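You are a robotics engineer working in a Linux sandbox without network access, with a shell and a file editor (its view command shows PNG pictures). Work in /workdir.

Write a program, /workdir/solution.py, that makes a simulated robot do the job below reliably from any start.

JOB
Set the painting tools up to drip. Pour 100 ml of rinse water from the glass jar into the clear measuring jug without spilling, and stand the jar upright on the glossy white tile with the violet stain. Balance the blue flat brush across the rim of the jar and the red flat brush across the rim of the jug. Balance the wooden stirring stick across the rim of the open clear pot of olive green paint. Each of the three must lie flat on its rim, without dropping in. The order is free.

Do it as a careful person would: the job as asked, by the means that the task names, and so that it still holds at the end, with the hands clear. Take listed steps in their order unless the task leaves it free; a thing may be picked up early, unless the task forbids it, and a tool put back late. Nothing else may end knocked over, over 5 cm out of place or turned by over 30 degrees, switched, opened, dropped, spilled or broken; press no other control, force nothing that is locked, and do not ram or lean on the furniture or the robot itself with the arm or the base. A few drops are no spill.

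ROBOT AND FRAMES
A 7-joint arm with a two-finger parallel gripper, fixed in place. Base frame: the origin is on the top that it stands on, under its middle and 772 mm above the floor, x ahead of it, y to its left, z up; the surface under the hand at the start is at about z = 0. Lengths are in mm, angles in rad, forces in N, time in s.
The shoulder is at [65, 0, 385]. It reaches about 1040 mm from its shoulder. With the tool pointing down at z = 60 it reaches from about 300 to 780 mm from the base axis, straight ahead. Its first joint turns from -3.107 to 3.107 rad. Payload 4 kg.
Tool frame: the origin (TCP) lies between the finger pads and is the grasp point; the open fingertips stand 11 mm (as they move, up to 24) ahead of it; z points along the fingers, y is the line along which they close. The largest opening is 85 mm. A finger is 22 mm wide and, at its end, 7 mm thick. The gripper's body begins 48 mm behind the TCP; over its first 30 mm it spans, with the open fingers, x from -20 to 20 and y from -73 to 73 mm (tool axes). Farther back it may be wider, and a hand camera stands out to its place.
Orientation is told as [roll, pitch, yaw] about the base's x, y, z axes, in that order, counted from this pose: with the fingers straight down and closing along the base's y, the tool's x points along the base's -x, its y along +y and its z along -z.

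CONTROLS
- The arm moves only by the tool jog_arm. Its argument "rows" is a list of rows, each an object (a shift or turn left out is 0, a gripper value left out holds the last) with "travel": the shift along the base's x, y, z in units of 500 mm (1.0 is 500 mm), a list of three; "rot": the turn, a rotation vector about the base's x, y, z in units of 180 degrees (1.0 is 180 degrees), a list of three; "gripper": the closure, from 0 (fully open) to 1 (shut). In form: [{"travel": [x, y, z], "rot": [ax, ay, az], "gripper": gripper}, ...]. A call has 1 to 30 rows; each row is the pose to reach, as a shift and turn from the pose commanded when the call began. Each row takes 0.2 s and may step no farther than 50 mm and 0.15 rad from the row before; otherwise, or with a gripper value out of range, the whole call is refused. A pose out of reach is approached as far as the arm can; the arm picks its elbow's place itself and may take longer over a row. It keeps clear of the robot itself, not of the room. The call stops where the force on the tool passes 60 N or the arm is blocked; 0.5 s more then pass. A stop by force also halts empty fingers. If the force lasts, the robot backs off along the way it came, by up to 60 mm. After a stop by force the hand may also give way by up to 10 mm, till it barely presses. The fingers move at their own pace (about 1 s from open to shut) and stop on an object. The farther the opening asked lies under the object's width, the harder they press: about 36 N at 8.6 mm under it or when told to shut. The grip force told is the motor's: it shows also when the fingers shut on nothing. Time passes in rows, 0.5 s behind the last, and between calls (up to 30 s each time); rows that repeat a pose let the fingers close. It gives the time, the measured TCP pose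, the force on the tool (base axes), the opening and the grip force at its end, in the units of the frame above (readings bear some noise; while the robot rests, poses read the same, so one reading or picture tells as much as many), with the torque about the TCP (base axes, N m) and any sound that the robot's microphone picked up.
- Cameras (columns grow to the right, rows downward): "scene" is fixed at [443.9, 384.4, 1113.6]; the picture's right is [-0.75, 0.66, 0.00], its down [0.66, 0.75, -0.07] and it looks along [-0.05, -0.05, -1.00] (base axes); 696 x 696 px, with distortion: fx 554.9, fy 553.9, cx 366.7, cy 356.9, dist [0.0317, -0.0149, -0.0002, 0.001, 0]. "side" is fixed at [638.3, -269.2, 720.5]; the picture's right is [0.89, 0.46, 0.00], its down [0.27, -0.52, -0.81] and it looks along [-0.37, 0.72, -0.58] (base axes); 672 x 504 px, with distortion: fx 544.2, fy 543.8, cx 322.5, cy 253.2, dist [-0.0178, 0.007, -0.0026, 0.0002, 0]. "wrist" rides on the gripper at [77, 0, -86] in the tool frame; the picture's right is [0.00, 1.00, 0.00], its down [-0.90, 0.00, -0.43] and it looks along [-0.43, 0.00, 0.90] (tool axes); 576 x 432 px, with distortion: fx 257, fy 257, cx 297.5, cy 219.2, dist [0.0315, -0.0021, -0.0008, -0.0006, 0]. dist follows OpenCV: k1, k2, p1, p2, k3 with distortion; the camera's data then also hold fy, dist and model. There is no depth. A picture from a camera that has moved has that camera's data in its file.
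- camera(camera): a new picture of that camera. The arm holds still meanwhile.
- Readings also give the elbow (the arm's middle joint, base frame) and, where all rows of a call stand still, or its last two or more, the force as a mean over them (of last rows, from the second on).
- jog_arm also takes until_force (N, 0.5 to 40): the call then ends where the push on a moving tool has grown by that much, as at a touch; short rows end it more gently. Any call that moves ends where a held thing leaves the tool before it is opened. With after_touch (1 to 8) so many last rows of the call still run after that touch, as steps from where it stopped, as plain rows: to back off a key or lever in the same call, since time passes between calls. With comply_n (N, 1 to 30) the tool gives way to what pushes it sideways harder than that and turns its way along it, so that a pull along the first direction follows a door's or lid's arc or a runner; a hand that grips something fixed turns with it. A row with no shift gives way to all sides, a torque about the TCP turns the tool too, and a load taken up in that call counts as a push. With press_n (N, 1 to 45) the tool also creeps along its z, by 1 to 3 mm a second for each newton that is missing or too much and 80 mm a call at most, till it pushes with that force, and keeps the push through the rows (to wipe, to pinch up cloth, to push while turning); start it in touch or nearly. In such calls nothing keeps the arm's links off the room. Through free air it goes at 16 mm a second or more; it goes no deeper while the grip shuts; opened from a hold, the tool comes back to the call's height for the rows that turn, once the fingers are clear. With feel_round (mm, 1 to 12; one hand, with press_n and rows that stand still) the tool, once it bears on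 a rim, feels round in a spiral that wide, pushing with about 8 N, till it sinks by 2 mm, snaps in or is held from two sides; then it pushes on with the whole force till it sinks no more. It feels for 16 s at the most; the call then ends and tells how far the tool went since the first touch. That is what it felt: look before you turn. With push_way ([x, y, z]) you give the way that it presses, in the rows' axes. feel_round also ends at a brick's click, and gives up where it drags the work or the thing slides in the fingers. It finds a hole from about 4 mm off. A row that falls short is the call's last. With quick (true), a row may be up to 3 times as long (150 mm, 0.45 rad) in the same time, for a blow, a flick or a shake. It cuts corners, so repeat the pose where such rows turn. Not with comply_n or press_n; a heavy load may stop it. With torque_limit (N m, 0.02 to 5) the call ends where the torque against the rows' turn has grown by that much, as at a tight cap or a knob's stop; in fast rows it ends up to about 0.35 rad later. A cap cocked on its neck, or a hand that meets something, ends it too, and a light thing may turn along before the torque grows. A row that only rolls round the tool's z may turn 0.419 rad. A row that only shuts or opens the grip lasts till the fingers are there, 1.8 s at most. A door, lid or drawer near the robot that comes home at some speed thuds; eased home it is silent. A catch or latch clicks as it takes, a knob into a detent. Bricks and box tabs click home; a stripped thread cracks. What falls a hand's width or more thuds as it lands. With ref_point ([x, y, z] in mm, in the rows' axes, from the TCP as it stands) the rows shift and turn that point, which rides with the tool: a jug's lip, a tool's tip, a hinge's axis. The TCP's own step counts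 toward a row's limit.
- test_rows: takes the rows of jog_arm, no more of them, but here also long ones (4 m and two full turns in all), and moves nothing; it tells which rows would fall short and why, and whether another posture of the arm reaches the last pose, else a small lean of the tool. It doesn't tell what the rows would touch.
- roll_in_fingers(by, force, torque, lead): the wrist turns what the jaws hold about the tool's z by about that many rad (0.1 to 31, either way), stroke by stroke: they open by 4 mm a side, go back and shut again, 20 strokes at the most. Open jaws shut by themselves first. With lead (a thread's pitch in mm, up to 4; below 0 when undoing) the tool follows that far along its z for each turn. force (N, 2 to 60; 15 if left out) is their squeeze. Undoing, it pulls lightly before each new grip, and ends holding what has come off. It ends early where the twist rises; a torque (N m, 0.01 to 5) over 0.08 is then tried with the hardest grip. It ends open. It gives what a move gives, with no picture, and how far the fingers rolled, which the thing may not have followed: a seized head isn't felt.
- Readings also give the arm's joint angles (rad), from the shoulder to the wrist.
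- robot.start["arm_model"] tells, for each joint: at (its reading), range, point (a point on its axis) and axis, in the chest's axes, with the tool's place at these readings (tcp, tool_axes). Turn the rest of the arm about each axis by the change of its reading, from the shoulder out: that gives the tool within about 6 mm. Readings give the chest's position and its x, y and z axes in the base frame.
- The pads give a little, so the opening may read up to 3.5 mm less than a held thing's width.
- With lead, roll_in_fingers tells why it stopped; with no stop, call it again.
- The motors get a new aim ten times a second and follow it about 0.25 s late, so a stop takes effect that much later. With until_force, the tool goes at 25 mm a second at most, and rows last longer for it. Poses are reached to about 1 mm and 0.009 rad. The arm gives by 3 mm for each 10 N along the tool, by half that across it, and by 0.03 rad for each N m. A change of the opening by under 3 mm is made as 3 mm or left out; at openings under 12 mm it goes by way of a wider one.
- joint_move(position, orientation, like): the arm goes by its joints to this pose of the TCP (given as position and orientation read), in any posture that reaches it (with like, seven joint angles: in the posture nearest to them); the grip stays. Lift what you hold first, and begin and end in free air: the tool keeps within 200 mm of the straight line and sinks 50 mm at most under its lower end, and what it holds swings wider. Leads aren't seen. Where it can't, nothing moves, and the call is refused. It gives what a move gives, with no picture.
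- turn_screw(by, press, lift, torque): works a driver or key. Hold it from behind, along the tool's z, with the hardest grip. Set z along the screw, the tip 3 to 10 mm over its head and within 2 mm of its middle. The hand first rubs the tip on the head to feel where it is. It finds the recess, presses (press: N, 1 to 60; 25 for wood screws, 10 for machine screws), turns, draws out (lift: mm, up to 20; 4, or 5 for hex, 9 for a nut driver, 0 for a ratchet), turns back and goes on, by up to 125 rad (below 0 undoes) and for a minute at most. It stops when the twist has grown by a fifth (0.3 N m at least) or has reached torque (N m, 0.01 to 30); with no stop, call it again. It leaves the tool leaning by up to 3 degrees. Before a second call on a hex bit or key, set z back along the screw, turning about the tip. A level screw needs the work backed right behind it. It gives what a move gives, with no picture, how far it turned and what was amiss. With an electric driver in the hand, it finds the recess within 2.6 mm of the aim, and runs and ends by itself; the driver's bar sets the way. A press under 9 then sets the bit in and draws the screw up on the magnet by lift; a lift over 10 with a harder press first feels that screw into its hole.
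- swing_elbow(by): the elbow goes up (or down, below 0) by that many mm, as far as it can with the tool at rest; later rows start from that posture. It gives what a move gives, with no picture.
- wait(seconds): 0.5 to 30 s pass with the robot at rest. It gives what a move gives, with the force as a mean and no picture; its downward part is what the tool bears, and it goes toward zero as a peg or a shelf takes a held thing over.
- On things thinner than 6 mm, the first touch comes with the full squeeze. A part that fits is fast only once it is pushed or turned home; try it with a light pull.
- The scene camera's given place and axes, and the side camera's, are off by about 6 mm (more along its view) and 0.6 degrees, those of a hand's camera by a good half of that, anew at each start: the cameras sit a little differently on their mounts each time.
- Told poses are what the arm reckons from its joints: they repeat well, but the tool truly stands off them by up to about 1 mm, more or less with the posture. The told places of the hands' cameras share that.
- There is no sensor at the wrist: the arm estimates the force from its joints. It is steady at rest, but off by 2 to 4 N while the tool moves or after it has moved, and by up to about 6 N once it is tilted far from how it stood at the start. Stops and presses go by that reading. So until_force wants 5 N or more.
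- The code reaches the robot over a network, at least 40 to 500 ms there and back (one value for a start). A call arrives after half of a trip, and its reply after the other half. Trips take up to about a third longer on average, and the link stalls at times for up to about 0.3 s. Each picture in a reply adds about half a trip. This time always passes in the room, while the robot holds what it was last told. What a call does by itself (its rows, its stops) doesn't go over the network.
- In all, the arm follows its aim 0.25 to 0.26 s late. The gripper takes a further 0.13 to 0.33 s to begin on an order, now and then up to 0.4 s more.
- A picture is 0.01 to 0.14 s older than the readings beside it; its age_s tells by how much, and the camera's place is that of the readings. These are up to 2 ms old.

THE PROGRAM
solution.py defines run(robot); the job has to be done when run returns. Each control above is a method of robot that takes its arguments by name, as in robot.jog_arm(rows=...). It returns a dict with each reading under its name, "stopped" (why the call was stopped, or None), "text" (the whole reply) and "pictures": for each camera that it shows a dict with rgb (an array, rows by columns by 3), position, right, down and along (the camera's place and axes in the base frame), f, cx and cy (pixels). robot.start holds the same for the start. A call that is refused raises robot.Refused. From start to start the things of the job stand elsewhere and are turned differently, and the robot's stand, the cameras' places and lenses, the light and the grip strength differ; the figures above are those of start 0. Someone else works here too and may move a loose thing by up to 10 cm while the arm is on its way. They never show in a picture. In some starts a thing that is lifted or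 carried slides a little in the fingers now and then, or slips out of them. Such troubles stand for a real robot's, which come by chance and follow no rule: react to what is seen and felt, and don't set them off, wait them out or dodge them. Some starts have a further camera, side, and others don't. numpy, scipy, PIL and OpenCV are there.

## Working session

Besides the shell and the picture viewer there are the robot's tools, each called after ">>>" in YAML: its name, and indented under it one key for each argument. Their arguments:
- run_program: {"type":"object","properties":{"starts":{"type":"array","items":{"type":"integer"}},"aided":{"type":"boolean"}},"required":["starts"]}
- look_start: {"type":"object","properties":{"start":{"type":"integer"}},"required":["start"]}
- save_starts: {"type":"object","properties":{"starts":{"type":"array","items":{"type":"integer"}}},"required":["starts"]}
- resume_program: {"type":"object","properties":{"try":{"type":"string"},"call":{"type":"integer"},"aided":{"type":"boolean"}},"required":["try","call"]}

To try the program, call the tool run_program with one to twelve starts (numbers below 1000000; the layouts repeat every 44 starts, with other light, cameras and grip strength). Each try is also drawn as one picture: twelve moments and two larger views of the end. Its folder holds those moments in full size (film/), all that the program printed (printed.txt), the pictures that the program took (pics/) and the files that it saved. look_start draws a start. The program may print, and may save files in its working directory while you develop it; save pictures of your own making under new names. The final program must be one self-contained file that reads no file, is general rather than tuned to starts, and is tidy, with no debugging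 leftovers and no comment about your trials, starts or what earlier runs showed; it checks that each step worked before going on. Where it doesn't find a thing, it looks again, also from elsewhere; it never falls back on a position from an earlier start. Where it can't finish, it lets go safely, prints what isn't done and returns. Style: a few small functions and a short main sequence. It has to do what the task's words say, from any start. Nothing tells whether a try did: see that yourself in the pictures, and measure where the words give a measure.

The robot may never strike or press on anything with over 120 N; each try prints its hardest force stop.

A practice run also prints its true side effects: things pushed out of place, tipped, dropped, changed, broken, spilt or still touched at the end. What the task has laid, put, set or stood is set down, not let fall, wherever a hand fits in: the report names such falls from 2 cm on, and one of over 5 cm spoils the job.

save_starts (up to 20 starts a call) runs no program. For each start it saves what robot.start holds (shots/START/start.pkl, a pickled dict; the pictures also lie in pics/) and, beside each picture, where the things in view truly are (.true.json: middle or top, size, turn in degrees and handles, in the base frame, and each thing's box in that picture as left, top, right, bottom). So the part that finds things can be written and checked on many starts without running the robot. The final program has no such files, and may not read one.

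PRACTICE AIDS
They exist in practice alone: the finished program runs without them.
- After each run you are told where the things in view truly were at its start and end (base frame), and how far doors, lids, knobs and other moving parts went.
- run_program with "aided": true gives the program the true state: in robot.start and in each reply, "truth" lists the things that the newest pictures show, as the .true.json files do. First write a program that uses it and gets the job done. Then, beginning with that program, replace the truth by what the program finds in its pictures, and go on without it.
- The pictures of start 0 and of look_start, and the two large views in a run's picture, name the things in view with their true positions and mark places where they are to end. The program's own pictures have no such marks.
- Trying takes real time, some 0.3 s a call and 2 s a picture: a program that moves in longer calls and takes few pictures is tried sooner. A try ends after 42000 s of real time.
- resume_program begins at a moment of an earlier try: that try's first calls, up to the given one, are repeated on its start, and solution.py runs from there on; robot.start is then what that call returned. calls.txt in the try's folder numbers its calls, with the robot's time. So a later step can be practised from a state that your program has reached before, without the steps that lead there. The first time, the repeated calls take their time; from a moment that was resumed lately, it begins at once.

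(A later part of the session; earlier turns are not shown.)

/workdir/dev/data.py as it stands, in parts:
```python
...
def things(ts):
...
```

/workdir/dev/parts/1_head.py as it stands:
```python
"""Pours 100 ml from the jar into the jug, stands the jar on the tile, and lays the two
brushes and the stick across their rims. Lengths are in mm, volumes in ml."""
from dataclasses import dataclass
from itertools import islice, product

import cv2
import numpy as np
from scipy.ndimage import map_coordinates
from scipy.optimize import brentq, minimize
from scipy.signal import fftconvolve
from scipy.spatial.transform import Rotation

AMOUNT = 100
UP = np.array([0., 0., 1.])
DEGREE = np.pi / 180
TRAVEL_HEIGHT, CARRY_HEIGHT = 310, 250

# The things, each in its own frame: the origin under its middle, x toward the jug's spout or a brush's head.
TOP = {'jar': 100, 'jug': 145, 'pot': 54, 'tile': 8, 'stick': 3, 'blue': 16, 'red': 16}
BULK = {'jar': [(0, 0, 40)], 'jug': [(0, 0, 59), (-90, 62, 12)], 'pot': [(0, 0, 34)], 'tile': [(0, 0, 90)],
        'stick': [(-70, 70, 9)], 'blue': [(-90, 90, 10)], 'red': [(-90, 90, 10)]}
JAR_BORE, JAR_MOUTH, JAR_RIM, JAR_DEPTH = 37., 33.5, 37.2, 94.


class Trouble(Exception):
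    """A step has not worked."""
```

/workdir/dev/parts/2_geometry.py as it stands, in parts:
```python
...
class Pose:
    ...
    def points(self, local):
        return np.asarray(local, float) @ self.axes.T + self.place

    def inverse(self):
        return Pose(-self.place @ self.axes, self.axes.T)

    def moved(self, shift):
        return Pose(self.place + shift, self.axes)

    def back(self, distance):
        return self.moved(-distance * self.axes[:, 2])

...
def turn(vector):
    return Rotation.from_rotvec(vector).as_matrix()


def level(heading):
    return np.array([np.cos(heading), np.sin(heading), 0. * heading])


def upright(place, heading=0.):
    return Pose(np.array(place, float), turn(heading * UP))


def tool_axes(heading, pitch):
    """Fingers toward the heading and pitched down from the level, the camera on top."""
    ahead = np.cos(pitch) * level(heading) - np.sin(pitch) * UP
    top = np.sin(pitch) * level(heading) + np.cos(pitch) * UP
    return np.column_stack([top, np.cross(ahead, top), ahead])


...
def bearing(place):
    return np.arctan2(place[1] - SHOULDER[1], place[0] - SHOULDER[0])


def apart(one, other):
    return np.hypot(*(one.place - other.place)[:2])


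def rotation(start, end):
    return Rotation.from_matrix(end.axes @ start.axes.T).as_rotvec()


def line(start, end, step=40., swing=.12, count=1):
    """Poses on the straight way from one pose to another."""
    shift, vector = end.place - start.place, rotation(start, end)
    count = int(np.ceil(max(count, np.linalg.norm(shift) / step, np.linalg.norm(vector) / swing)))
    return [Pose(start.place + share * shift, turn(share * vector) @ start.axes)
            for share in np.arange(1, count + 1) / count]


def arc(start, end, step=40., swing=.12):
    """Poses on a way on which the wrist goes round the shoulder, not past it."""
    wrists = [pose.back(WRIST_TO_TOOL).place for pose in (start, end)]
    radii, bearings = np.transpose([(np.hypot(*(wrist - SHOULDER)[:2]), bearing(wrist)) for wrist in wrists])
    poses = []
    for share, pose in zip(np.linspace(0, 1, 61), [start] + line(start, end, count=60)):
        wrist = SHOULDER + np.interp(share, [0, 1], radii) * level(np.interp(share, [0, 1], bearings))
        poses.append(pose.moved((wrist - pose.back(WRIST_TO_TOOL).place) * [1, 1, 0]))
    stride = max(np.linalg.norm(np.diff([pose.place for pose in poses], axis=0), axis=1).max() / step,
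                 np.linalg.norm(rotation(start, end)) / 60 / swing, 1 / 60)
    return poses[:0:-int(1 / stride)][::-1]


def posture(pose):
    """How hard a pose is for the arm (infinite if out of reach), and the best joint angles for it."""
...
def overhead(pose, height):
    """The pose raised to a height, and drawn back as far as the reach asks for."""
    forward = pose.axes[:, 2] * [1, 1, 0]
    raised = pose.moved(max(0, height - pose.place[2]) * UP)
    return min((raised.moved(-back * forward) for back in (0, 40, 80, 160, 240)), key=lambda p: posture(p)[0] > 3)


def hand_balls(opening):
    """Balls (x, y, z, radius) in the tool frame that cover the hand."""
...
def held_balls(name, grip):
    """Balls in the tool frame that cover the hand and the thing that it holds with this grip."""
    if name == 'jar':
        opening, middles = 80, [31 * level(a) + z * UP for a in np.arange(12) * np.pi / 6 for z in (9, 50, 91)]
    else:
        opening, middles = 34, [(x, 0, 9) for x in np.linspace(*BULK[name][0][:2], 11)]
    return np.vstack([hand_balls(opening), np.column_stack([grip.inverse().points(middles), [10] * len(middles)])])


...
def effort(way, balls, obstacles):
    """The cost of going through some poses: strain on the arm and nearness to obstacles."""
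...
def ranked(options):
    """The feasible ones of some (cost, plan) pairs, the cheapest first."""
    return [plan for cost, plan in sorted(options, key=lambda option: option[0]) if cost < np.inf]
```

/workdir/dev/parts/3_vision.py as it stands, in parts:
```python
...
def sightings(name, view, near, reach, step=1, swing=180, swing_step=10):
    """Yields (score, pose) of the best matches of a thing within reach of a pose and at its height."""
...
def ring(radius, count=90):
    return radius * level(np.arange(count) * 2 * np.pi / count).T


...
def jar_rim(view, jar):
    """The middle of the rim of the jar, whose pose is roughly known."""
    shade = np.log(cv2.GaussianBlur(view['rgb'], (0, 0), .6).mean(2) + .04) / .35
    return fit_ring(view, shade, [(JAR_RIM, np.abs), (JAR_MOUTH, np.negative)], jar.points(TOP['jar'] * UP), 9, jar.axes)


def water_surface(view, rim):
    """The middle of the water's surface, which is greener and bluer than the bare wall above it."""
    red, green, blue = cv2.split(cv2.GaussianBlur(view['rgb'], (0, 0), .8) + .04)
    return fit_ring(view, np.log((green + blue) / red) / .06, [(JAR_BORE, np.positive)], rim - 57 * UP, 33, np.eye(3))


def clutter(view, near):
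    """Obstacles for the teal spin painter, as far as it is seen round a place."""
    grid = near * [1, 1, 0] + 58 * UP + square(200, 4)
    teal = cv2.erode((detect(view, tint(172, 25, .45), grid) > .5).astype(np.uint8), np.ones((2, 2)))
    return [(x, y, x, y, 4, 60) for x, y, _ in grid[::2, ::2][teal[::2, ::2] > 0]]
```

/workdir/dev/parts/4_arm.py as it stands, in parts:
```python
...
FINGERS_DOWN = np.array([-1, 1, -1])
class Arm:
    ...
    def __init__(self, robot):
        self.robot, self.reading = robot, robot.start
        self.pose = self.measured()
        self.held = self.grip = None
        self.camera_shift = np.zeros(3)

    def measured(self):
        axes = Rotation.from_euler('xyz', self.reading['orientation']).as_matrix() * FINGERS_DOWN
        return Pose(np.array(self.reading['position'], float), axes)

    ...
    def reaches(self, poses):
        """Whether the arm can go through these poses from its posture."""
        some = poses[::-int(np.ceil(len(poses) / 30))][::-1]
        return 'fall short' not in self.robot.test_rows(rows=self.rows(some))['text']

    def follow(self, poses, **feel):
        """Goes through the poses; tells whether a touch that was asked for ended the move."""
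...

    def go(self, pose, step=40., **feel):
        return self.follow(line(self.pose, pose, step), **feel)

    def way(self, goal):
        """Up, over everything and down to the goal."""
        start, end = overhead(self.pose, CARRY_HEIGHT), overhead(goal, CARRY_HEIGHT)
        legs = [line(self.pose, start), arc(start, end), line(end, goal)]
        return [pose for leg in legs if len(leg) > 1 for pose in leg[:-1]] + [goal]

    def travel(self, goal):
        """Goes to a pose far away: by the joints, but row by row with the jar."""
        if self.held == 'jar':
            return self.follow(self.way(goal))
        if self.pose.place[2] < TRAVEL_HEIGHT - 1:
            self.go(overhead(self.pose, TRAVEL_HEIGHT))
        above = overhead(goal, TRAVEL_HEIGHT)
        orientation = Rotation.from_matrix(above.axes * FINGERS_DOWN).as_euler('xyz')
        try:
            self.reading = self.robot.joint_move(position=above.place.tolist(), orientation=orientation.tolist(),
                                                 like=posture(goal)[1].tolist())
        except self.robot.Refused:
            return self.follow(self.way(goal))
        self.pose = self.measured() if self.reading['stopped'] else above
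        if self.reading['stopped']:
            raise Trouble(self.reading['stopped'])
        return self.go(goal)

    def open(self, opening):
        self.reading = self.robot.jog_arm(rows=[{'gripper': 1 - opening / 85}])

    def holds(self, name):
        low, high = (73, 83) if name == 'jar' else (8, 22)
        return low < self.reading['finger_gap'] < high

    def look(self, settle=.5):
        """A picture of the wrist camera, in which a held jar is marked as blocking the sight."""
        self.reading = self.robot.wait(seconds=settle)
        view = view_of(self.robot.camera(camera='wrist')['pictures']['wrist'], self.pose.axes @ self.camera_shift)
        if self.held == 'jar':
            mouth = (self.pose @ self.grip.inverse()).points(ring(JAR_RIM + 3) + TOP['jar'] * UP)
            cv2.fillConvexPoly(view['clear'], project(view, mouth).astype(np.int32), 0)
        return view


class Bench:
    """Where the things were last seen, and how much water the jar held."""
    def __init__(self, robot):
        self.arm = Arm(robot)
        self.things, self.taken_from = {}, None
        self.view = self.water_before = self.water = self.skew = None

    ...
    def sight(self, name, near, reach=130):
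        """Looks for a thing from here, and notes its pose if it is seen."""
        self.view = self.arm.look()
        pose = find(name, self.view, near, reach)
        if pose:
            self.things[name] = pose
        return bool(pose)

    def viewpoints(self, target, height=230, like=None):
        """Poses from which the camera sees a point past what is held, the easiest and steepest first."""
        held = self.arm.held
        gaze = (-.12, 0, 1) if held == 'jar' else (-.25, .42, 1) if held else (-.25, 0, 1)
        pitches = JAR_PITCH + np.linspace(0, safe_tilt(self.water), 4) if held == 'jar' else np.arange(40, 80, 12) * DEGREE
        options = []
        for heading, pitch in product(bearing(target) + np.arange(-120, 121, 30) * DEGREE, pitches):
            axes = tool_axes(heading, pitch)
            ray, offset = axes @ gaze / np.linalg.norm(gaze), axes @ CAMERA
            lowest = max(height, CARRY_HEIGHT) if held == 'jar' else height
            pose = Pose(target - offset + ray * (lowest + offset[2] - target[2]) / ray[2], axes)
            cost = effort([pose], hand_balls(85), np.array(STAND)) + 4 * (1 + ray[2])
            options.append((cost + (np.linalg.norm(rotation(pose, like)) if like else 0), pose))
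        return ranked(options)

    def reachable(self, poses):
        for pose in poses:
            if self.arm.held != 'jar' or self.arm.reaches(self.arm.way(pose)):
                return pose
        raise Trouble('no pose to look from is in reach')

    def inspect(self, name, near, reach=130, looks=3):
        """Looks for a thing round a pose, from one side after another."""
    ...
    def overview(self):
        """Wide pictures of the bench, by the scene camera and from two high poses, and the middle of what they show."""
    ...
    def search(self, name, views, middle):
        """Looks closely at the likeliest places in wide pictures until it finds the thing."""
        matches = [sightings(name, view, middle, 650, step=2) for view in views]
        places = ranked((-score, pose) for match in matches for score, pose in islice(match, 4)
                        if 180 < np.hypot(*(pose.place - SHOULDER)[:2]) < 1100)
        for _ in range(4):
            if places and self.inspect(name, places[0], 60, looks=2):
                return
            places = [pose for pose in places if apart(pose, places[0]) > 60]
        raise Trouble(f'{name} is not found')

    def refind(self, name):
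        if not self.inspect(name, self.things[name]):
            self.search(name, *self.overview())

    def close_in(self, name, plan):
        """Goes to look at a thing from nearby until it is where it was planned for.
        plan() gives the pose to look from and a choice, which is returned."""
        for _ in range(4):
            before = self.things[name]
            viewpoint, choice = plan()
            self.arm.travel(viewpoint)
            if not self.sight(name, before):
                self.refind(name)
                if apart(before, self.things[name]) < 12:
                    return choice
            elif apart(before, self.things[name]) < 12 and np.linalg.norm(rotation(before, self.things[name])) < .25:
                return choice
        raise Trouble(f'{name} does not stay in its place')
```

```bash
cd /workdir; python - <<'EOF'
p='/workdir/dev/parts/4_arm.py'; s=open(p).read()
a=s.index('    def way(self, goal):'); b=s.index('    def open(self, opening):')
s=s[:a]+'''    def way(self, goal):
        """The poses up, over everything and down to a goal; straight there if it is at hand."""
        if apart(self.pose, goal) < 25 and angle(self.pose, goal) < .3:
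            return line(self.pose, goal)
        start, end = overhead(self.pose, CARRY_HEIGHT), overhead(goal, CARRY_HEIGHT)
        return line(self.pose, start)[:-1] + [start] * (start is not self.pose) + arc(start, end)[:-1] + [end] + (
            line(end, goal) if end is not goal else [])

    def by_rows(self, goal):
        """Short ways go row by row, and so does the jar, which has to stay upright."""
        return self.held == 'jar' or (apart(self.pose, goal) < 250 and angle(self.pose, goal) < .6)

    def travel(self, goal):
        if self.by_rows(goal) and (self.held == 'jar' or self.reaches(self.way(goal))):
            return self.follow(self.way(goal))
        self.rise()
        above = overhead(goal, TRAVEL_HEIGHT)
        orientation = Rotation.from_matrix(above.axes * FINGERS_DOWN).as_euler('xyz')
        try:
            self.reading = self.robot.joint_move(position=above.place.tolist(), orientation=orientation.tolist(),
                                                 like=posture(goal)[1].tolist())
        except self.robot.Refused:
            return self.follow(self.way(goal))
        self.pose = self.measured() if self.reading['stopped'] else above
        if self.reading['stopped']:
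            raise Trouble(self.reading['stopped'])
        return self.go(goal)

    def rise(self):
        self.go(overhead(self.pose, CARRY_HEIGHT if self.held == 'jar' else TRAVEL_HEIGHT))

    def lower(self, goal, expected):
        """Goes gently down to a pose, or to a touch on the last `expected` mm; tells whether it touched."""
        for force in (6, 10):
            early = goal.moved(expected * UP)
            if not self.go(early, step=5, until_force=force) or self.pose.place[2] < early.place[2] + 2:
                return self.go(goal, step=1, until_force=6)
        raise Trouble('something is in the way')

'''+s[b:]
s=s.replace("    def go(self, pose, step=40., **feel):\n        return self.follow(line(self.pose, pose, step), **feel)","    def go(self, pose, step=40., **feel):\n        return pose is not self.pose and self.follow(line(self.pose, pose, step), **feel)")
s=s.replace("np.linalg.norm(rotation(pose, like))","angle(pose, like)")
a=s.index('    def close_in(self, name, plan):')
s=s[:a]+'''    def best_way(self, name, ways):
        """The cheapest of the ways to a thing. ways() yields (cost, poses); the first pose is gone to from above."""
        arm = self.arm
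        balls = held_balls(arm.held, arm.grip) if arm.held else hand_balls(85 if name == 'jar' else ROD_OPENING)
        obstacles = np.vstack([self.obstacles(name, arm.held), *self.clutter])
        options = ((cost + .2 * angle(arm.pose, way[0]) + effort([overhead(way[0], CARRY_HEIGHT)] + way, balls, obstacles), way)
                   for cost, way in ways())
        for way in ranked(options):
            if arm.held != 'jar' or arm.reaches(arm.way(way[0]) + way[1:]):
                return way
        raise Trouble(f'there is no free way to the {name}')

    def approach(self, name, ways):
        """Looks at a thing from nearby, again if it has moved, and gives the best way to it."""
        for _ in range(4):
            before, start = self.things[name], self.best_way(name, ways)[0]
            top = before.place + TOP[name] * UP
            self.arm.travel(self.reachable(self.viewpoints(top, 200, start)) if self.arm.held else start)
            if not self.sight(name, before):
                self.refind(name)
            if apart(before, self.things[name]) < 15:
                return self.best_way(name, ways)
        raise Trouble(f'the {name} does not stay in its place')


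'''
s=s.replace("self.things, self.taken_from = {}, None","self.things, self.clutter = {}, []")
s=s.replace("""        if pose:
            self.things[name] = pose
""","""        if pose:
            self.things[name], self.clutter = pose, clutter(self.view, pose.place)
""")
s=s.replace("f'{name} is not found'","f'the {name} is not found'")
open(p,'w').write(s)
p='/workdir/dev/parts/2_geometry.py'; s=open(p).read()
s=s.replace('''def line(start, end''','''def angle(one, other):
    return np.linalg.norm(rotation(one, other))


def line(start, end''')
s=s.replace("np.linalg.norm(rotation(start, end)) / 60","angle(start, end) / 60")
s=s.replace('''    forward = pose.axes[:, 2] * [1, 1, 0]
    raised = pose.moved(max(0, height - pose.place[2]) * UP)
''','''    if pose.place[2] > height - 1:
        return pose
    forward, raised = pose.axes[:, 2] * [1, 1, 0], pose.moved((height - pose.place[2]) * UP)
''')
s=s.replace("opening, middles = 34,","opening, middles = ROD_OPENING,")
open(p,'w').write(s)
p='/workdir/dev/parts/1_head.py'; s=open(p).read()
s=s.replace("TRAVEL_HEIGHT, CARRY_HEIGHT = 310, 250\n","TRAVEL_HEIGHT, CARRY_HEIGHT = 310, 250\nJAR_PITCH, ROD_OPENING = 35 * DEGREE, 34\n")
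open(p,'w').write(s)
EOF
cat > dev/parts/5_jar.py <<'EOF'
# ---------------------------------------------------------------- the jar

JAR_GRIP = Pose(np.array([-4., 0., 72.]), tool_axes(0., JAR_PITCH))
HEADINGS = np.arange(-120, 121, 15) * DEGREE
LIP_LEAD = 22
STILL_HEAD, POUR_HEAD = 2.9, 4.5


def tilt_for(water, head):
    """The tilt at which the jar keeps this much water, with its surface so many mm over the lip."""
    across = np.linspace(-1, 1, 201)

    def kept(tilt):
        depth = (JAR_MOUTH - JAR_BORE * across) * np.tan(tilt) - head / np.cos(tilt)
        return volume(np.average(np.clip(depth, 0, JAR_DEPTH), weights=np.sqrt(1 - across ** 2)))

    return brentq(lambda tilt: kept(tilt) - np.clip(water, 20, 330), 0, 89 * DEGREE)


def volume(depth):
    """The water in the jar when its surface is this far under the rim."""
    return np.pi * JAR_BORE ** 2 * (JAR_DEPTH - depth) / 1000


def safe_tilt(water):
    return np.clip(tilt_for(water, STILL_HEAD) - 22 * DEGREE, 0, 30 * DEGREE)


def calibrate(bench):
    """Finds how the wrist camera sits on its mount, by looking at the jar's rim from three sides."""
    arm, jar, equations, rims = bench.arm, bench.things['jar'], [], []
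    for heading in bearing(jar.place) + np.array([-90, 0, 90]) * DEGREE:
        arm.travel(bench.viewpoints(jar.place + TOP['jar'] * UP, like=Pose(jar.place, tool_axes(heading, 76 * DEGREE)))[0])
        if not bench.sight('jar', jar):
            bench.refind('jar')
            raise Trouble('the jar has moved')
        rims.append(jar_rim(bench.view, bench.things['jar']) - TOP['jar'] * UP)
        equations.append(np.hstack([np.eye(3, 2), -arm.pose.axes]))
    solution = np.linalg.lstsq(np.vstack(equations), np.hstack(rims), rcond=None)[0]
    if abs((equations @ solution - rims)[:, :2]).max() > 2.5:
        raise Trouble('the views of the jar do not agree')
    arm.camera_shift = arm.camera_shift + solution[2:]


def gauge(bench):
    """Measures the water in the held jar, and how the jar sits in the fingers."""
    arm = bench.arm
    view, tool = arm.look(settle=1.5), arm.measured()
    rim = jar_rim(view, tool @ arm.grip.inverse())
    axis = rim - water_surface(view, rim)
    bench.water, axis = volume(np.linalg.norm(axis)), axis / np.linalg.norm(axis)
    if bench.skew is None:
        bench.skew = (axis - UP) @ tool.axes
    axes = turn(np.cross(UP, axis - tool.axes @ bench.skew)) @ turn(tool.heading * UP)
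    arm.grip = Pose(rim - TOP['jar'] * axes[:, 2], axes).inverse() @ tool


def has_slid(bench):
    jar = bench.arm.measured() @ bench.arm.grip.inverse()
    return np.linalg.norm(jar_rim(bench.view, jar) - jar.points(TOP['jar'] * UP)) > 1.5


def take_jar(bench):
    arm = bench.arm

    def ways():
        jar = bench.things['jar']
        for heading in bearing(jar.place) + HEADINGS:
            grasp = upright(jar.place, heading) @ JAR_GRIP
            yield 0, [grasp.moved(90 * UP - 30 * level(heading)), grasp]

    arm.open(85)
    hover, grasp = bench.approach('jar', ways)
    jar, camera = bench.things['jar'], bench.view['camera'].place
    ray = jar_rim(bench.view, jar) - camera
    shift = camera + ray * (jar.place[2] + TOP['jar'] - camera[2]) / ray[2] - TOP['jar'] * UP - jar.place
    arm.travel(hover.moved(shift))
    if arm.go(grasp.moved(shift), step=5, until_force=9):
        raise Trouble('the fingers have met the jar')
    arm.close('jar', JAR_GRIP)
    bench.skew = None
    gauge(bench)
    bench.water_before = bench.water_before or bench.water
    arm.rise()


def tilted(arm, jug, heading, side, tilt, gap):
    """The tool's pose with the jar tilted over the jug, everything held a gap higher than its rim."""
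    toward = level(heading + side)
    axes = turn(tilt * np.cross(UP, toward)) @ turn(heading * UP)
    lip = axes @ (JAR_MOUTH * level(side) + TOP['jar'] * UP)
    jar = Pose(jug.place + LIP_LEAD * toward - lip, axes)
    balls = hand_balls(80)
    lowest = min(jar.points(ring(40))[:, 2].min(), ((jar @ arm.grip).points(balls[:, :3])[:, 2] - balls[:, 3]).min())
    return (jar @ arm.grip).moved((TOP['jug'] + gap - lowest) * UP)


def pour_once(bench, amount):
    """Tilts the jar just so far, and so long, that the amount runs into the jug."""
    arm = bench.arm
    start = tilt_for(bench.water, STILL_HEAD) - 10 * DEGREE
    end = tilt_for(bench.water - amount, np.interp(amount, [0, 50], [STILL_HEAD, POUR_HEAD]))
    tilts = [*np.arange(end, start, -2.5 * DEGREE)[::-1], *[end] * 3, *end - np.arange(1, 6) * 7 * DEGREE]

    def ways():
        jug = bench.things['jug']
        for heading, side in product(bearing(jug.place) + HEADINGS, np.arange(-90, 91, 15) * DEGREE):
            if posture(tilted(arm, jug, heading, side, end, 8))[0] < np.inf:
                yield side ** 2, [tilted(arm, jug, heading, side, tilts[-1], 25)] + [
                    tilted(arm, jug, heading, side, tilt, 8) for tilt in tilts]

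    way = bench.approach('jug', ways)
    if not has_slid(bench):
        arm.travel(way[0])
        arm.follow(line(way[0], way[1], swing=.07))
        arm.follow(way[2:])


def right_jar(arm):
    """Turns the held jar upright, at carrying height."""
    lean = np.cross((arm.pose @ arm.grip.inverse()).axes[:, 2], UP)
    vector = lean * np.arcsin(np.linalg.norm(lean)) / (np.linalg.norm(lean) + 1e-9)
    straight = Pose(arm.pose.place * [1, 1, 0] + min(arm.pose.place[2], CARRY_HEIGHT - 2) * UP, turn(vector) @ arm.pose.axes)
    arm.go(overhead(straight, CARRY_HEIGHT))


def pour(bench):
    if not bench.arm.held:
        take_jar(bench)
    for _ in range(5):
        gauge(bench)
        missing = AMOUNT - (bench.water_before - bench.water)
        if missing < 6:
            print(f'poured {AMOUNT - missing:.0f} ml')
            return
        pour_once(bench, missing)
        right_jar(bench.arm)
    raise Trouble('too little water has run out')


def jar_is_on_tile(bench):
    jar, tile = bench.things['jar'], bench.things['tile']
    if bench.arm.held or jar.place[2] < 4:
        return False
    bench.refind('jar')
    if not bench.sight('tile', tile):
        bench.refind('tile')
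    return abs(bench.things['tile'].inverse().points(bench.things['jar'].place)[:2]).max() < 38


def stand_jar(bench):
    arm = bench.arm

    def ways():
        tile = bench.things['tile']
        toward = bearing(tile.place)
        for heading, short in product(toward + HEADINGS, range(0, 33, 4)):
            goal = upright(tile.place + TOP['tile'] * UP - short * level(toward), heading) @ arm.grip
            yield (short / 15) ** 2, [goal.moved(30 * UP), goal]

    if jar_is_on_tile(bench):
        return
    if not arm.held:
        take_jar(bench)
    bench.put_down(bench.approach('tile', ways)[-1])
    if not jar_is_on_tile(bench):
        raise Trouble('the jar does not stand on the tile')


EOF
cat > dev/parts/6_rods.py <<'EOF'
# ---------------------------------------------------------------- the brushes and the stick

SEAT = {'stick': 0, 'blue': 12, 'red': 5}


def rod_grips(name):
    """Yields (cost, the tool's pose in the rod's frame), with the fingertips on the surface under it."""
    places, leans = ((0, 15, -15, 30, -30), (0,)) if name == 'stick' else ((15, 0, -15), (0, 10, -10))
    for pitch, heading, lean, along in product((90, 75, 60, 50, 42, 35), (0, np.pi), leans, places):
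        axes = turn(lean * DEGREE * level(0.)) @ tool_axes(heading, pitch * DEGREE)
        fingertip = axes @ [-11 * (pitch < 90), 0, 23.5]
        cost = ((90 - pitch) / (30 if name == 'stick' else 50)) ** 2 + abs(lean) / 12 + ((along - places[0]) / 25) ** 2
        yield cost, Pose(along * level(0.) - fingertip, axes)


def ways_to_lay(bench, name, vessel, grip):
    """Yields (cost, poses) for each direction in which the rod can lie across the vessel, best clear of a spout."""
    stand = bench.things[vessel]
    for heading in np.arange(0, 360, 15) * DEGREE:
        goal = upright(stand.place + TOP[vessel] * UP - SEAT[name] * level(heading), heading) @ grip
        on_spout = vessel == 'jug' and abs(np.sin(heading - stand.heading)) < .55
        yield 1. * on_spout, [goal.moved(40 * UP), goal]


def take_rod(bench, name, vessel):
    arm = bench.arm

    def laying(grip):
        balls, obstacles = held_balls(name, grip), bench.obstacles(name, vessel)
        return min(cost + effort(way[1:], balls, obstacles) for cost, way in ways_to_lay(bench, name, vessel, grip))

    grips = [(cost + laying(grip), grip) for cost, grip in rod_grips(name)]

    def ways():
        for cost, grip in grips:
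            grasp = bench.things[name] @ grip
            yield cost, [grasp.back(130), grasp.back(40), grasp]

    arm.open(60)
    hover, near, grasp = bench.approach(name, ways)
    arm.travel(hover)
    arm.open(ROD_OPENING)
    arm.go(grasp.moved(25 * UP), step=25)
    if not arm.lower(grasp.moved(-6 * UP), 14):
        raise Trouble('the fingers have not met the bench')
    arm.go(arm.pose.moved((0 if name == 'stick' else 1) * UP))
    arm.close(name, bench.things[name].inverse() @ arm.pose)
    arm.go(arm.pose.moved(70 * UP), step=15)


def lies_across(bench, name, vessel):
    rod = bench.things[name]
    if bench.arm.held or rod.place[2] < TOP[vessel] - 10:
        return False
    if bench.inspect(name, rod, reach=20) and bench.sight(vessel, bench.things[vessel]):
        offset = bench.things[name].inverse().points(bench.things[vessel].place)
        if np.hypot(offset[0] - SEAT[name], offset[1]) < 18:
            return True
    bench.things[name] = upright(rod.place * [1, 1, 0], rod.heading)
    return False


def balance(bench, name, vessel):
    arm = bench.arm
    if lies_across(bench, name, vessel):
        return
    if not arm.held:
        take_rod(bench, name, vessel)
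    bench.put_down(bench.approach(vessel, lambda: ways_to_lay(bench, name, vessel, arm.grip))[-1])
    if not lies_across(bench, name, vessel):
        raise Trouble(f'the {name} does not lie across the {vessel}')


EOF
cat > dev/parts/7_main.py <<'EOF'
# ---------------------------------------------------------------- the job

def survey(bench):
    bench.arm.open(85)
    wide = bench.overview()
    bench.search('jar', *wide)
    calibrate(bench)
    for name in ('jug', 'pot', 'stick', 'red', 'blue', 'tile'):
        bench.search(name, *wide)


def recover(bench):
    """Notes whether the held thing is lost, and brings the hand up."""
    arm = bench.arm
    arm.wait(.5)
    if arm.held and not arm.holds(arm.held):
        arm.held = None
    if arm.held == 'jar':
        right_jar(arm)
    elif not arm.held:
        arm.open(max(arm.reading['finger_gap'], ROD_OPENING) if arm.reading['finger_gap'] < 60 else 85)
    arm.rise()


def put_back(bench):
    if bench.arm.held:
        bench.put_down(bench.arm.taken_at)


def attempt(bench, step, *names):
    """Tries a step up to three times; tells whether it has worked."""
    failures = Trouble, bench.arm.robot.Refused
    for _ in range(3):
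        try:
            step(bench, *names)
            return True
        except failures as trouble:
            print(f'{step.__name__}: {trouble}')
            with suppress(*failures):
                recover(bench)
    return False


def run(robot):
    bench = Bench(robot)
    if not attempt(bench, survey):
        print('not done: nothing of the job, since the things are not all found')
        return
    undone = [] if attempt(bench, pour) else ['100 ml in the jug']
    steps = {'the jar on the tile': (stand_jar,),
             'the blue brush across the jar': (balance, 'blue', 'jar'),
             'the stick across the pot': (balance, 'stick', 'pot'),
             'the red brush across the jug': (balance, 'red', 'jug')}
    # The second pass finds each step done, unless a later one has disturbed it.
    for goal, step in [*steps.items()] * 2:
        if goal not in undone and not attempt(bench, *step):
            undone.append(goal)
            attempt(bench, put_back)
    attempt(bench, recover)
    print('not done: ' + ', '.join(undone) if undone else 'done')
EOF
python - <<'EOF'
p='/workdir/dev/parts/4_arm.py'; s=open(p).read()
s=s.replace('''    def holds(self, name):''','''    def close(self, name, grip):
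        self.open(0)
        if not self.holds(name):
            raise Trouble(f'the fingers have missed the {name}')
        self.held, self.grip, self.taken_at = name, grip, self.pose

    def wait(self, seconds):
        self.reading = self.robot.wait(seconds=seconds)

    def holds(self, name):''')
s=s.replace("        self.reading = self.robot.wait(seconds=settle)\n","        self.wait(settle)\n        if self.held and not self.holds(self.held):\n            raise Trouble(f'the {self.held} has slipped out of the fingers')\n")
s=s.replace("self.held = self.grip = None","self.held = self.grip = self.taken_at = None")
s=s.rstrip('\n')+'''

    def put_down(self, goal):
        """Sets the held thing down with the tool at this pose: the jar by touch, a rod just over its support."""
        arm, name = self.arm, self.arm.held
        arm.travel(goal.moved(30 * UP))
        if not arm.lower(goal.moved((-10 if name == 'jar' else 1) * UP), 14 if name == 'jar' else 5) and name == 'jar':
            raise Trouble('the jar has not touched down')
        if not arm.holds(name):
            raise Trouble(f'the {name} has slipped out of the fingers')
        rest = goal @ arm.grip.inverse()
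        arm.open(85 if name == 'jar' else arm.reading['finger_gap'] + 14)
        self.things[name], arm.held = upright(rest.place, rest.heading), None
        arm.go(arm.pose.moved(60 * UP).back(30), step=15)
        arm.open(85)


'''
open(p,'w').write(s)
p='/workdir/dev/parts/1_head.py'; s=open(p).read()
s=s.replace("from dataclasses","from contextlib import suppress\nfrom dataclasses")
open(p,'w').write(s)
EOF
cat > dev/debug.py <<'EOF'


# ======== development only
import pickle, time, traceback
np.set_printoptions(precision=1, suppress=True)
LOG = []
class Spy:
    def __init__(s, robot): s._r = robot; s.start = robot.start; s.Refused = robot.Refused; s.n = 0; s.t = 0
    def __getattr__(s, k):
        f = getattr(s._r, k)
        def call(**kw):
            s.n += 1
            try: r = f(**kw)
            except s.Refused as e: print('   REFUSED', k, e); raise
            s.t = r.get('time', s.t)
            if k == 'camera': LOG.append(dict(kind='pic', n=s.n, cam=kw['camera'], pic=r['pictures'][kw['camera']], truth=r.get('truth')))
            elif k == 'test_rows':
                if 'fall short' in r['text']: print('   short:', r['text'][:200])
            else:
                LOG.append(dict(kind=k, n=s.n, kw=kw, r={a: b for a, b in r.items() if a not in ('pictures',)}))
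                if r['stopped'] or 'out of reach' in r['text']: print(f'   [{s.n}] {k} stopped', str(r['stopped'])[:70], r['position'], r['contact_force'])
            return r
        return call
def spy(owner, name, show):
    f = getattr(owner, name) if isinstance(owner, type) else globals()[name]
    def g(*a, **k):
        r = f(*a, **k); print(f'[{SPY.n} {SPY.t:.0f}s]', name, show(r, *a, **k)); return r
    g.__name__ = name
    setattr(owner, name, g) if isinstance(owner, type) else globals().__setitem__(name, g)
def pp(p): return None if p is None else f'{p.place} h{np.degrees(p.heading):.0f}'
def tp(p): return f'{p.place} az{np.degrees(np.arctan2(*(p.axes[:, 2] + .01 * p.axes[:, 0])[1::-1])):.0f} pitch{np.degrees(np.arcsin(-p.axes[2, 2].clip(-1, 1))):.0f} roll{np.degrees(np.arcsin(p.axes[2, 1])):.0f}'
def _find(r, name, view, near, reach):
    sc = next(sightings(name, view, r or next(sightings(name, view, near, reach))[1], 4, swing=6, swing_step=1))[0]
    LOG.append(dict(kind='find', name=name, near=(near.place, near.heading), reach=reach, cam=view['camera'].place, clear=view['clear'].astype(np.uint8), got=r and (r.place, r.heading), score=sc))
    return f'{name} {sc:.2f} {pp(r)}'
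spy(None, 'find', _find)
spy(None, 'calibrate', lambda r, b: b.arm.camera_shift)
spy(None, 'gauge', lambda r, b: f'water {b.water:.1f} grip {tp(b.arm.grip)} exact pitch {np.degrees(np.arcsin(-b.arm.grip.axes[2, 2])):.2f} roll {np.degrees(np.arcsin(b.arm.grip.axes[2, 1])):.2f} skew {np.degrees(b.skew)}')
spy(None, 'has_slid', lambda r, b: r)
spy(Bench, 'approach', lambda r, b, name, ways: f'{name} -> {tp(r[-1])} q{np.array(b.arm.reading["joint angles"])}')
spy(Arm, 'close', lambda r, a, name, grip: f'{name} gap {a.reading["finger_gap"]} grip {tp(grip)} q{np.array(a.reading["joint angles"])}')
spy(Arm, 'lower', lambda r, a, goal, e: f'touch {r} at {a.pose.place[2] - goal.place[2]:.1f} over goal, F {a.reading["contact_force"]}')
_run = run
def run(robot):
    global SPY
    SPY = Spy(robot); t0 = time.time()
    LOG.append(dict(kind='start', truth=robot.start.get('truth')))
    try: (globals().get('trial') or _run)(SPY)
    except Exception: print(traceback.format_exc())
    finally:
        print(f'real {time.time() - t0:.0f} s, cpu {time.process_time():.0f} s'); pickle.dump(LOG, open('log.pkl', 'wb'))
EOF
cat > dev/trial_dry.py <<'EOF'
def trial(robot):
    bench = Bench(robot)
    if not attempt(bench, survey): return
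    for step in [(balance, 'blue', 'jar'), (balance, 'stick', 'pot'), (balance, 'red', 'jug')]:
        attempt(bench, *step) or attempt(bench, put_back)
    attempt(bench, recover)
EOF
cat > dev/build.sh <<'EOF'
#!/bin/sh
# build.sh [extra files...]: the parts, then the development files named
cd /workdir; cat dev/parts/*.py "$@" > solution.py; python -m pyflakes solution.py 2>/dev/null; python -c "import solution" && wc -l solution.py
EOF
chmod +x dev/build.sh; dev/build.sh dev/debug.py dev/trial_dry.py
```

```text
960 solution.py
```

```bash
cd /workdir && ls && ls dev dev/parts && cat dev/build.sh && cat dev/parts/1_head.py dev/parts/2_geometry.py
```

```text
dev
pics
runs
shots
solution.py
start0
view
dev:
base.py
build.sh
cam.py
crops.py
data.py
debug.py
kin_test.py
mont.py
parts
polar.py
ring.py
summ.py
t_plan.py
t_scene.py
trial_dry.py
vis.py

dev/parts:
1_head.py
2_geometry.py
3_vision.py
4_arm.py
5_jar.py
6_rods.py
7_main.py
#!/bin/sh
# build.sh [extra files...]: the parts, then the development files named
cd /workdir; cat dev/parts/*.py "$@" > solution.py; python -m pyflakes solution.py 2>/dev/null; python -c "import solution" && wc -l solution.py
"""Pours 100 ml from the jar into the jug, stands the jar on the tile, and lays the two
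brushes and the stick across their rims. Lengths are in mm, volumes in ml."""
from contextlib import suppress
from dataclasses import dataclass
from itertools import islice, product

import cv2
import numpy as np
from scipy.ndimage import map_coordinates
from scipy.optimize import brentq, minimize
from scipy.signal import fftconvolve
from scipy.spatial.transform import Rotation

AMOUNT = 100
UP = np.array([0., 0., 1.])
DEGREE = np.pi / 180
TRAVEL_HEIGHT, CARRY_HEIGHT = 310, 250
JAR_PITCH, ROD_OPENING = 35 * DEGREE, 34

# The things, each in its own frame: the origin under its middle, x toward the jug's spout or a brush's head.
TOP = {'jar': 100, 'jug': 145, 'pot': 54, 'tile': 8, 'stick': 3, 'blue': 16, 'red': 16}
BULK = {'jar': [(0, 0, 40)], 'jug': [(0, 0, 59), (-90, 62, 12)], 'pot': [(0, 0, 34)], 'tile': [(0, 0, 90)],
        'stick': [(-70, 70, 9)], 'blue': [(-90, 90, 10)], 'red': [(-90, 90, 10)]}
JAR_BORE, JAR_MOUTH, JAR_RIM, JAR_DEPTH = 37., 33.5, 37.2, 94.


class Trouble(Exception):
    """A step has not worked."""


# ---------------------------------------------------------------- geometry and reach

@dataclass
class Pose:
    place: np.ndarray
    axes: np.ndarray

    def __matmul__(self, other):
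        return Pose(self.points(other.place), self.axes @ other.axes)

    def points(self, local):
        return np.asarray(local, float) @ self.axes.T + self.place

    def inverse(self):
        return Pose(-self.place @ self.axes, self.axes.T)

    def moved(self, shift):
        return Pose(self.place + shift, self.axes)

    def back(self, distance):
        return self.moved(-distance * self.axes[:, 2])

    @property
    def heading(self):
        return np.arctan2(self.axes[1, 0], self.axes[0, 0])


def turn(vector):
    return Rotation.from_rotvec(vector).as_matrix()


def level(heading):
    return np.array([np.cos(heading), np.sin(heading), 0. * heading])


def upright(place, heading=0.):
    return Pose(np.array(place, float), turn(heading * UP))


def tool_axes(heading, pitch):
    """Fingers toward the heading and pitched down from the level, the camera on top."""
    ahead = np.cos(pitch) * level(heading) - np.sin(pitch) * UP
    top = np.sin(pitch) * level(heading) + np.cos(pitch) * UP
    return np.column_stack([top, np.cross(ahead, top), ahead])


def ramp(values, low, high):
    return np.clip((values - low) / (high - low), 0, 1)


SHOULDER = np.array([60., 0., 385.])
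UPPER_ARM, FOREARM, WRIST_TO_TOOL = 420.8, 314.3, 309.5
JOINT_LIMITS = np.array([3.05, 2.2, 3.05, 2.53, 3.05, 2.04, 3.05])
STAND = [(15, -30, 15, 110, 105, 100), (110, -125, 110, 205, 10, 100), (-80, 205, 110, 205, 10, 100),
         (-80, -125, 110, -125, 10, 100), (60, 0, 60, 0, 70, 460), (-52, 167, -52, 167, 45, 2000)]


def bearing(place):
    return np.arctan2(place[1] - SHOULDER[1], place[0] - SHOULDER[0])


def apart(one, other):
    return np.hypot(*(one.place - other.place)[:2])


def rotation(start, end):
    return Rotation.from_matrix(end.axes @ start.axes.T).as_rotvec()


def angle(one, other):
    return np.linalg.norm(rotation(one, other))


def line(start, end, step=40., swing=.12, count=1):
    """Poses on the straight way from one pose to another."""
    shift, vector = end.place - start.place, rotation(start, end)
    count = int(np.ceil(max(count, np.linalg.norm(shift) / step, np.linalg.norm(vector) / swing)))
    return [Pose(start.place + share * shift, turn(share * vector) @ start.axes)
            for share in np.arange(1, count + 1) / count]


def arc(start, end, step=40., swing=.12):
    """Poses on a way on which the wrist goes round the shoulder, not past it."""
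    wrists = [pose.back(WRIST_TO_TOOL).place for pose in (start, end)]
    radii, bearings = np.transpose([(np.hypot(*(wrist - SHOULDER)[:2]), bearing(wrist)) for wrist in wrists])
    poses = []
    for share, pose in zip(np.linspace(0, 1, 61), [start] + line(start, end, count=60)):
        wrist = SHOULDER + np.interp(share, [0, 1], radii) * level(np.interp(share, [0, 1], bearings))
        poses.append(pose.moved((wrist - pose.back(WRIST_TO_TOOL).place) * [1, 1, 0]))
    stride = max(np.linalg.norm(np.diff([pose.place for pose in poses], axis=0), axis=1).max() / step,
                 angle(start, end) / 60 / swing, 1 / 60)
    return poses[:0:-int(1 / stride)][::-1]


def posture(pose):
    """How hard a pose is for the arm (infinite if out of reach), and the best joint angles for it."""
    reach = pose.back(WRIST_TO_TOOL).place - SHOULDER
    span = np.linalg.norm(reach)
    if span > 727 or np.hypot(*reach[:2]) < 230:
        return np.inf, None
    ahead, side = reach / span, level(bearing(reach + SHOULDER) + np.pi / 2)
    swivel = np.linspace(-1, 1, 21)[:, None]
    along = (UPPER_ARM ** 2 - FOREARM ** 2 + span ** 2) / (2 * span)
    elbow = along * ahead + np.sqrt(UPPER_ARM ** 2 - along ** 2) * (
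        np.cos(swivel) * np.cross(ahead, side) + np.sin(swivel) * side)
    upper, fore = elbow / UPPER_ARM, (reach - elbow) / FOREARM
    hinge = np.cross(upper, fore)
    hinge /= np.linalg.norm(hinge, axis=1, keepdims=True)
    upper_axes, fore_axes = (np.stack([np.cross(hinge, link), hinge, link], -1) for link in (upper, fore))
    angles = np.column_stack([euler(upper_axes), np.arccos((upper * fore).sum(1)),
                              euler(fore_axes.transpose(0, 2, 1) @ (pose.axes * [-1, -1, 1]))]) * [1, 1, -1, 1, -1, 1, -1]
    angles = np.vstack([angles, angles * [1, 1, 1, 1, 1, -1, 1] + np.pi * np.array([0, 0, 0, 0, 1, 0, 1])])
    angles = (angles + np.pi) % (2 * np.pi) - np.pi
    slack = JOINT_LIMITS - abs(angles)
    strain = (np.tile(swivel[:, 0], 2) ** 2 + (ramp(slack, .6, 0) ** 2).sum(1) + .03 * (angles[:, [4, 6]] ** 2).sum(1)
              + ramp(span, 700, 727) + np.where(slack.min(1) < .1, np.inf, 0))
    return strain.min(), angles[strain.argmin()]


def euler(axes):
    """The turns about z, y and z that make up each of these orientations."""
    return np.column_stack([np.arctan2(axes[:, 1, 2], axes[:, 0, 2]), np.arccos(np.clip(axes[:, 2, 2], -1, 1)),
                            np.arctan2(axes[:, 2, 1], -axes[:, 2, 0])])


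def overhead(pose, height):
    """The pose raised to a height, and drawn back as far as the reach asks for."""
    if pose.place[2] > height - 1:
        return pose
    forward, raised = pose.axes[:, 2] * [1, 1, 0], pose.moved((height - pose.place[2]) * UP)
    return min((raised.moved(-back * forward) for back in (0, 40, 80, 160, 240)), key=lambda p: posture(p)[0] > 3)


def hand_balls(opening):
    """Balls (x, y, z, radius) in the tool frame that cover the hand."""
    half = opening / 2
    side = np.array([(0, half + 3, 10, 12), (0, half + 6, -10, 13), (0, half + 19, -30, 14),
                     (0, 52 + half / 5, -70, 14), (58, 28, -156, 28)])
    middle = [(0, 0, -80, 33), (0, 0, -125, 42), (0, 0, -180, 42), (0, 0, -240, 45), (0, 0, -310, 55),
              (-42, 0, -103, 24), (84, 0, -100, 22)]
    return np.vstack([side, side * [1, -1, 1, 1], middle])


def held_balls(name, grip):
    """Balls in the tool frame that cover the hand and the thing that it holds with this grip."""
    if name == 'jar':
        opening, middles = 80, [31 * level(a) + z * UP for a in np.arange(12) * np.pi / 6 for z in (9, 50, 91)]
    else:
        opening, middles = ROD_OPENING, [(x, 0, 9) for x in np.linspace(*BULK[name][0][:2], 11)]
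    return np.vstack([hand_balls(opening), np.column_stack([grip.inverse().points(middles), [10] * len(middles)])])


def clearance(pose, balls, obstacles):
    """The least gap between the balls and obstacles, which are upright slabs (x0, y0, x1, y1, radius, top)."""
    middles = pose.points(balls[:, :3])[:, None]
    start, run = obstacles[:, :2], obstacles[:, 2:4] - obstacles[:, :2]
    offset = middles[..., :2] - start
    share = np.clip((offset * run).sum(-1) / ((run * run).sum(-1) + 1e-9), 0, 1)
    beside = np.linalg.norm(offset - share[..., None] * run, axis=-1) - obstacles[:, 4]
    return (np.hypot(np.maximum(beside, 0), np.maximum(middles[..., 2] - obstacles[:, 5], 0)) - balls[:, 3:]).min()


def effort(way, balls, obstacles):
    """The cost of going through some poses: strain on the arm and nearness to obstacles."""
    strain = max(posture(pose)[0] for pose in way)
    if strain == np.inf:
        return strain
    steps = way[:1] + [pose for start, end in zip(way, way[1:]) for pose in line(start, end, 30, .3)]
    gap = min(clearance(pose, balls, obstacles) for pose in steps)
    return strain + 4 * ramp(gap, 30, 0) ** 2 if gap > 0 else np.inf


def ranked(options):
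    """The feasible ones of some (cost, plan) pairs, the cheapest first."""
    return [plan for cost, plan in sorted(options, key=lambda option: option[0]) if cost < np.inf]
```

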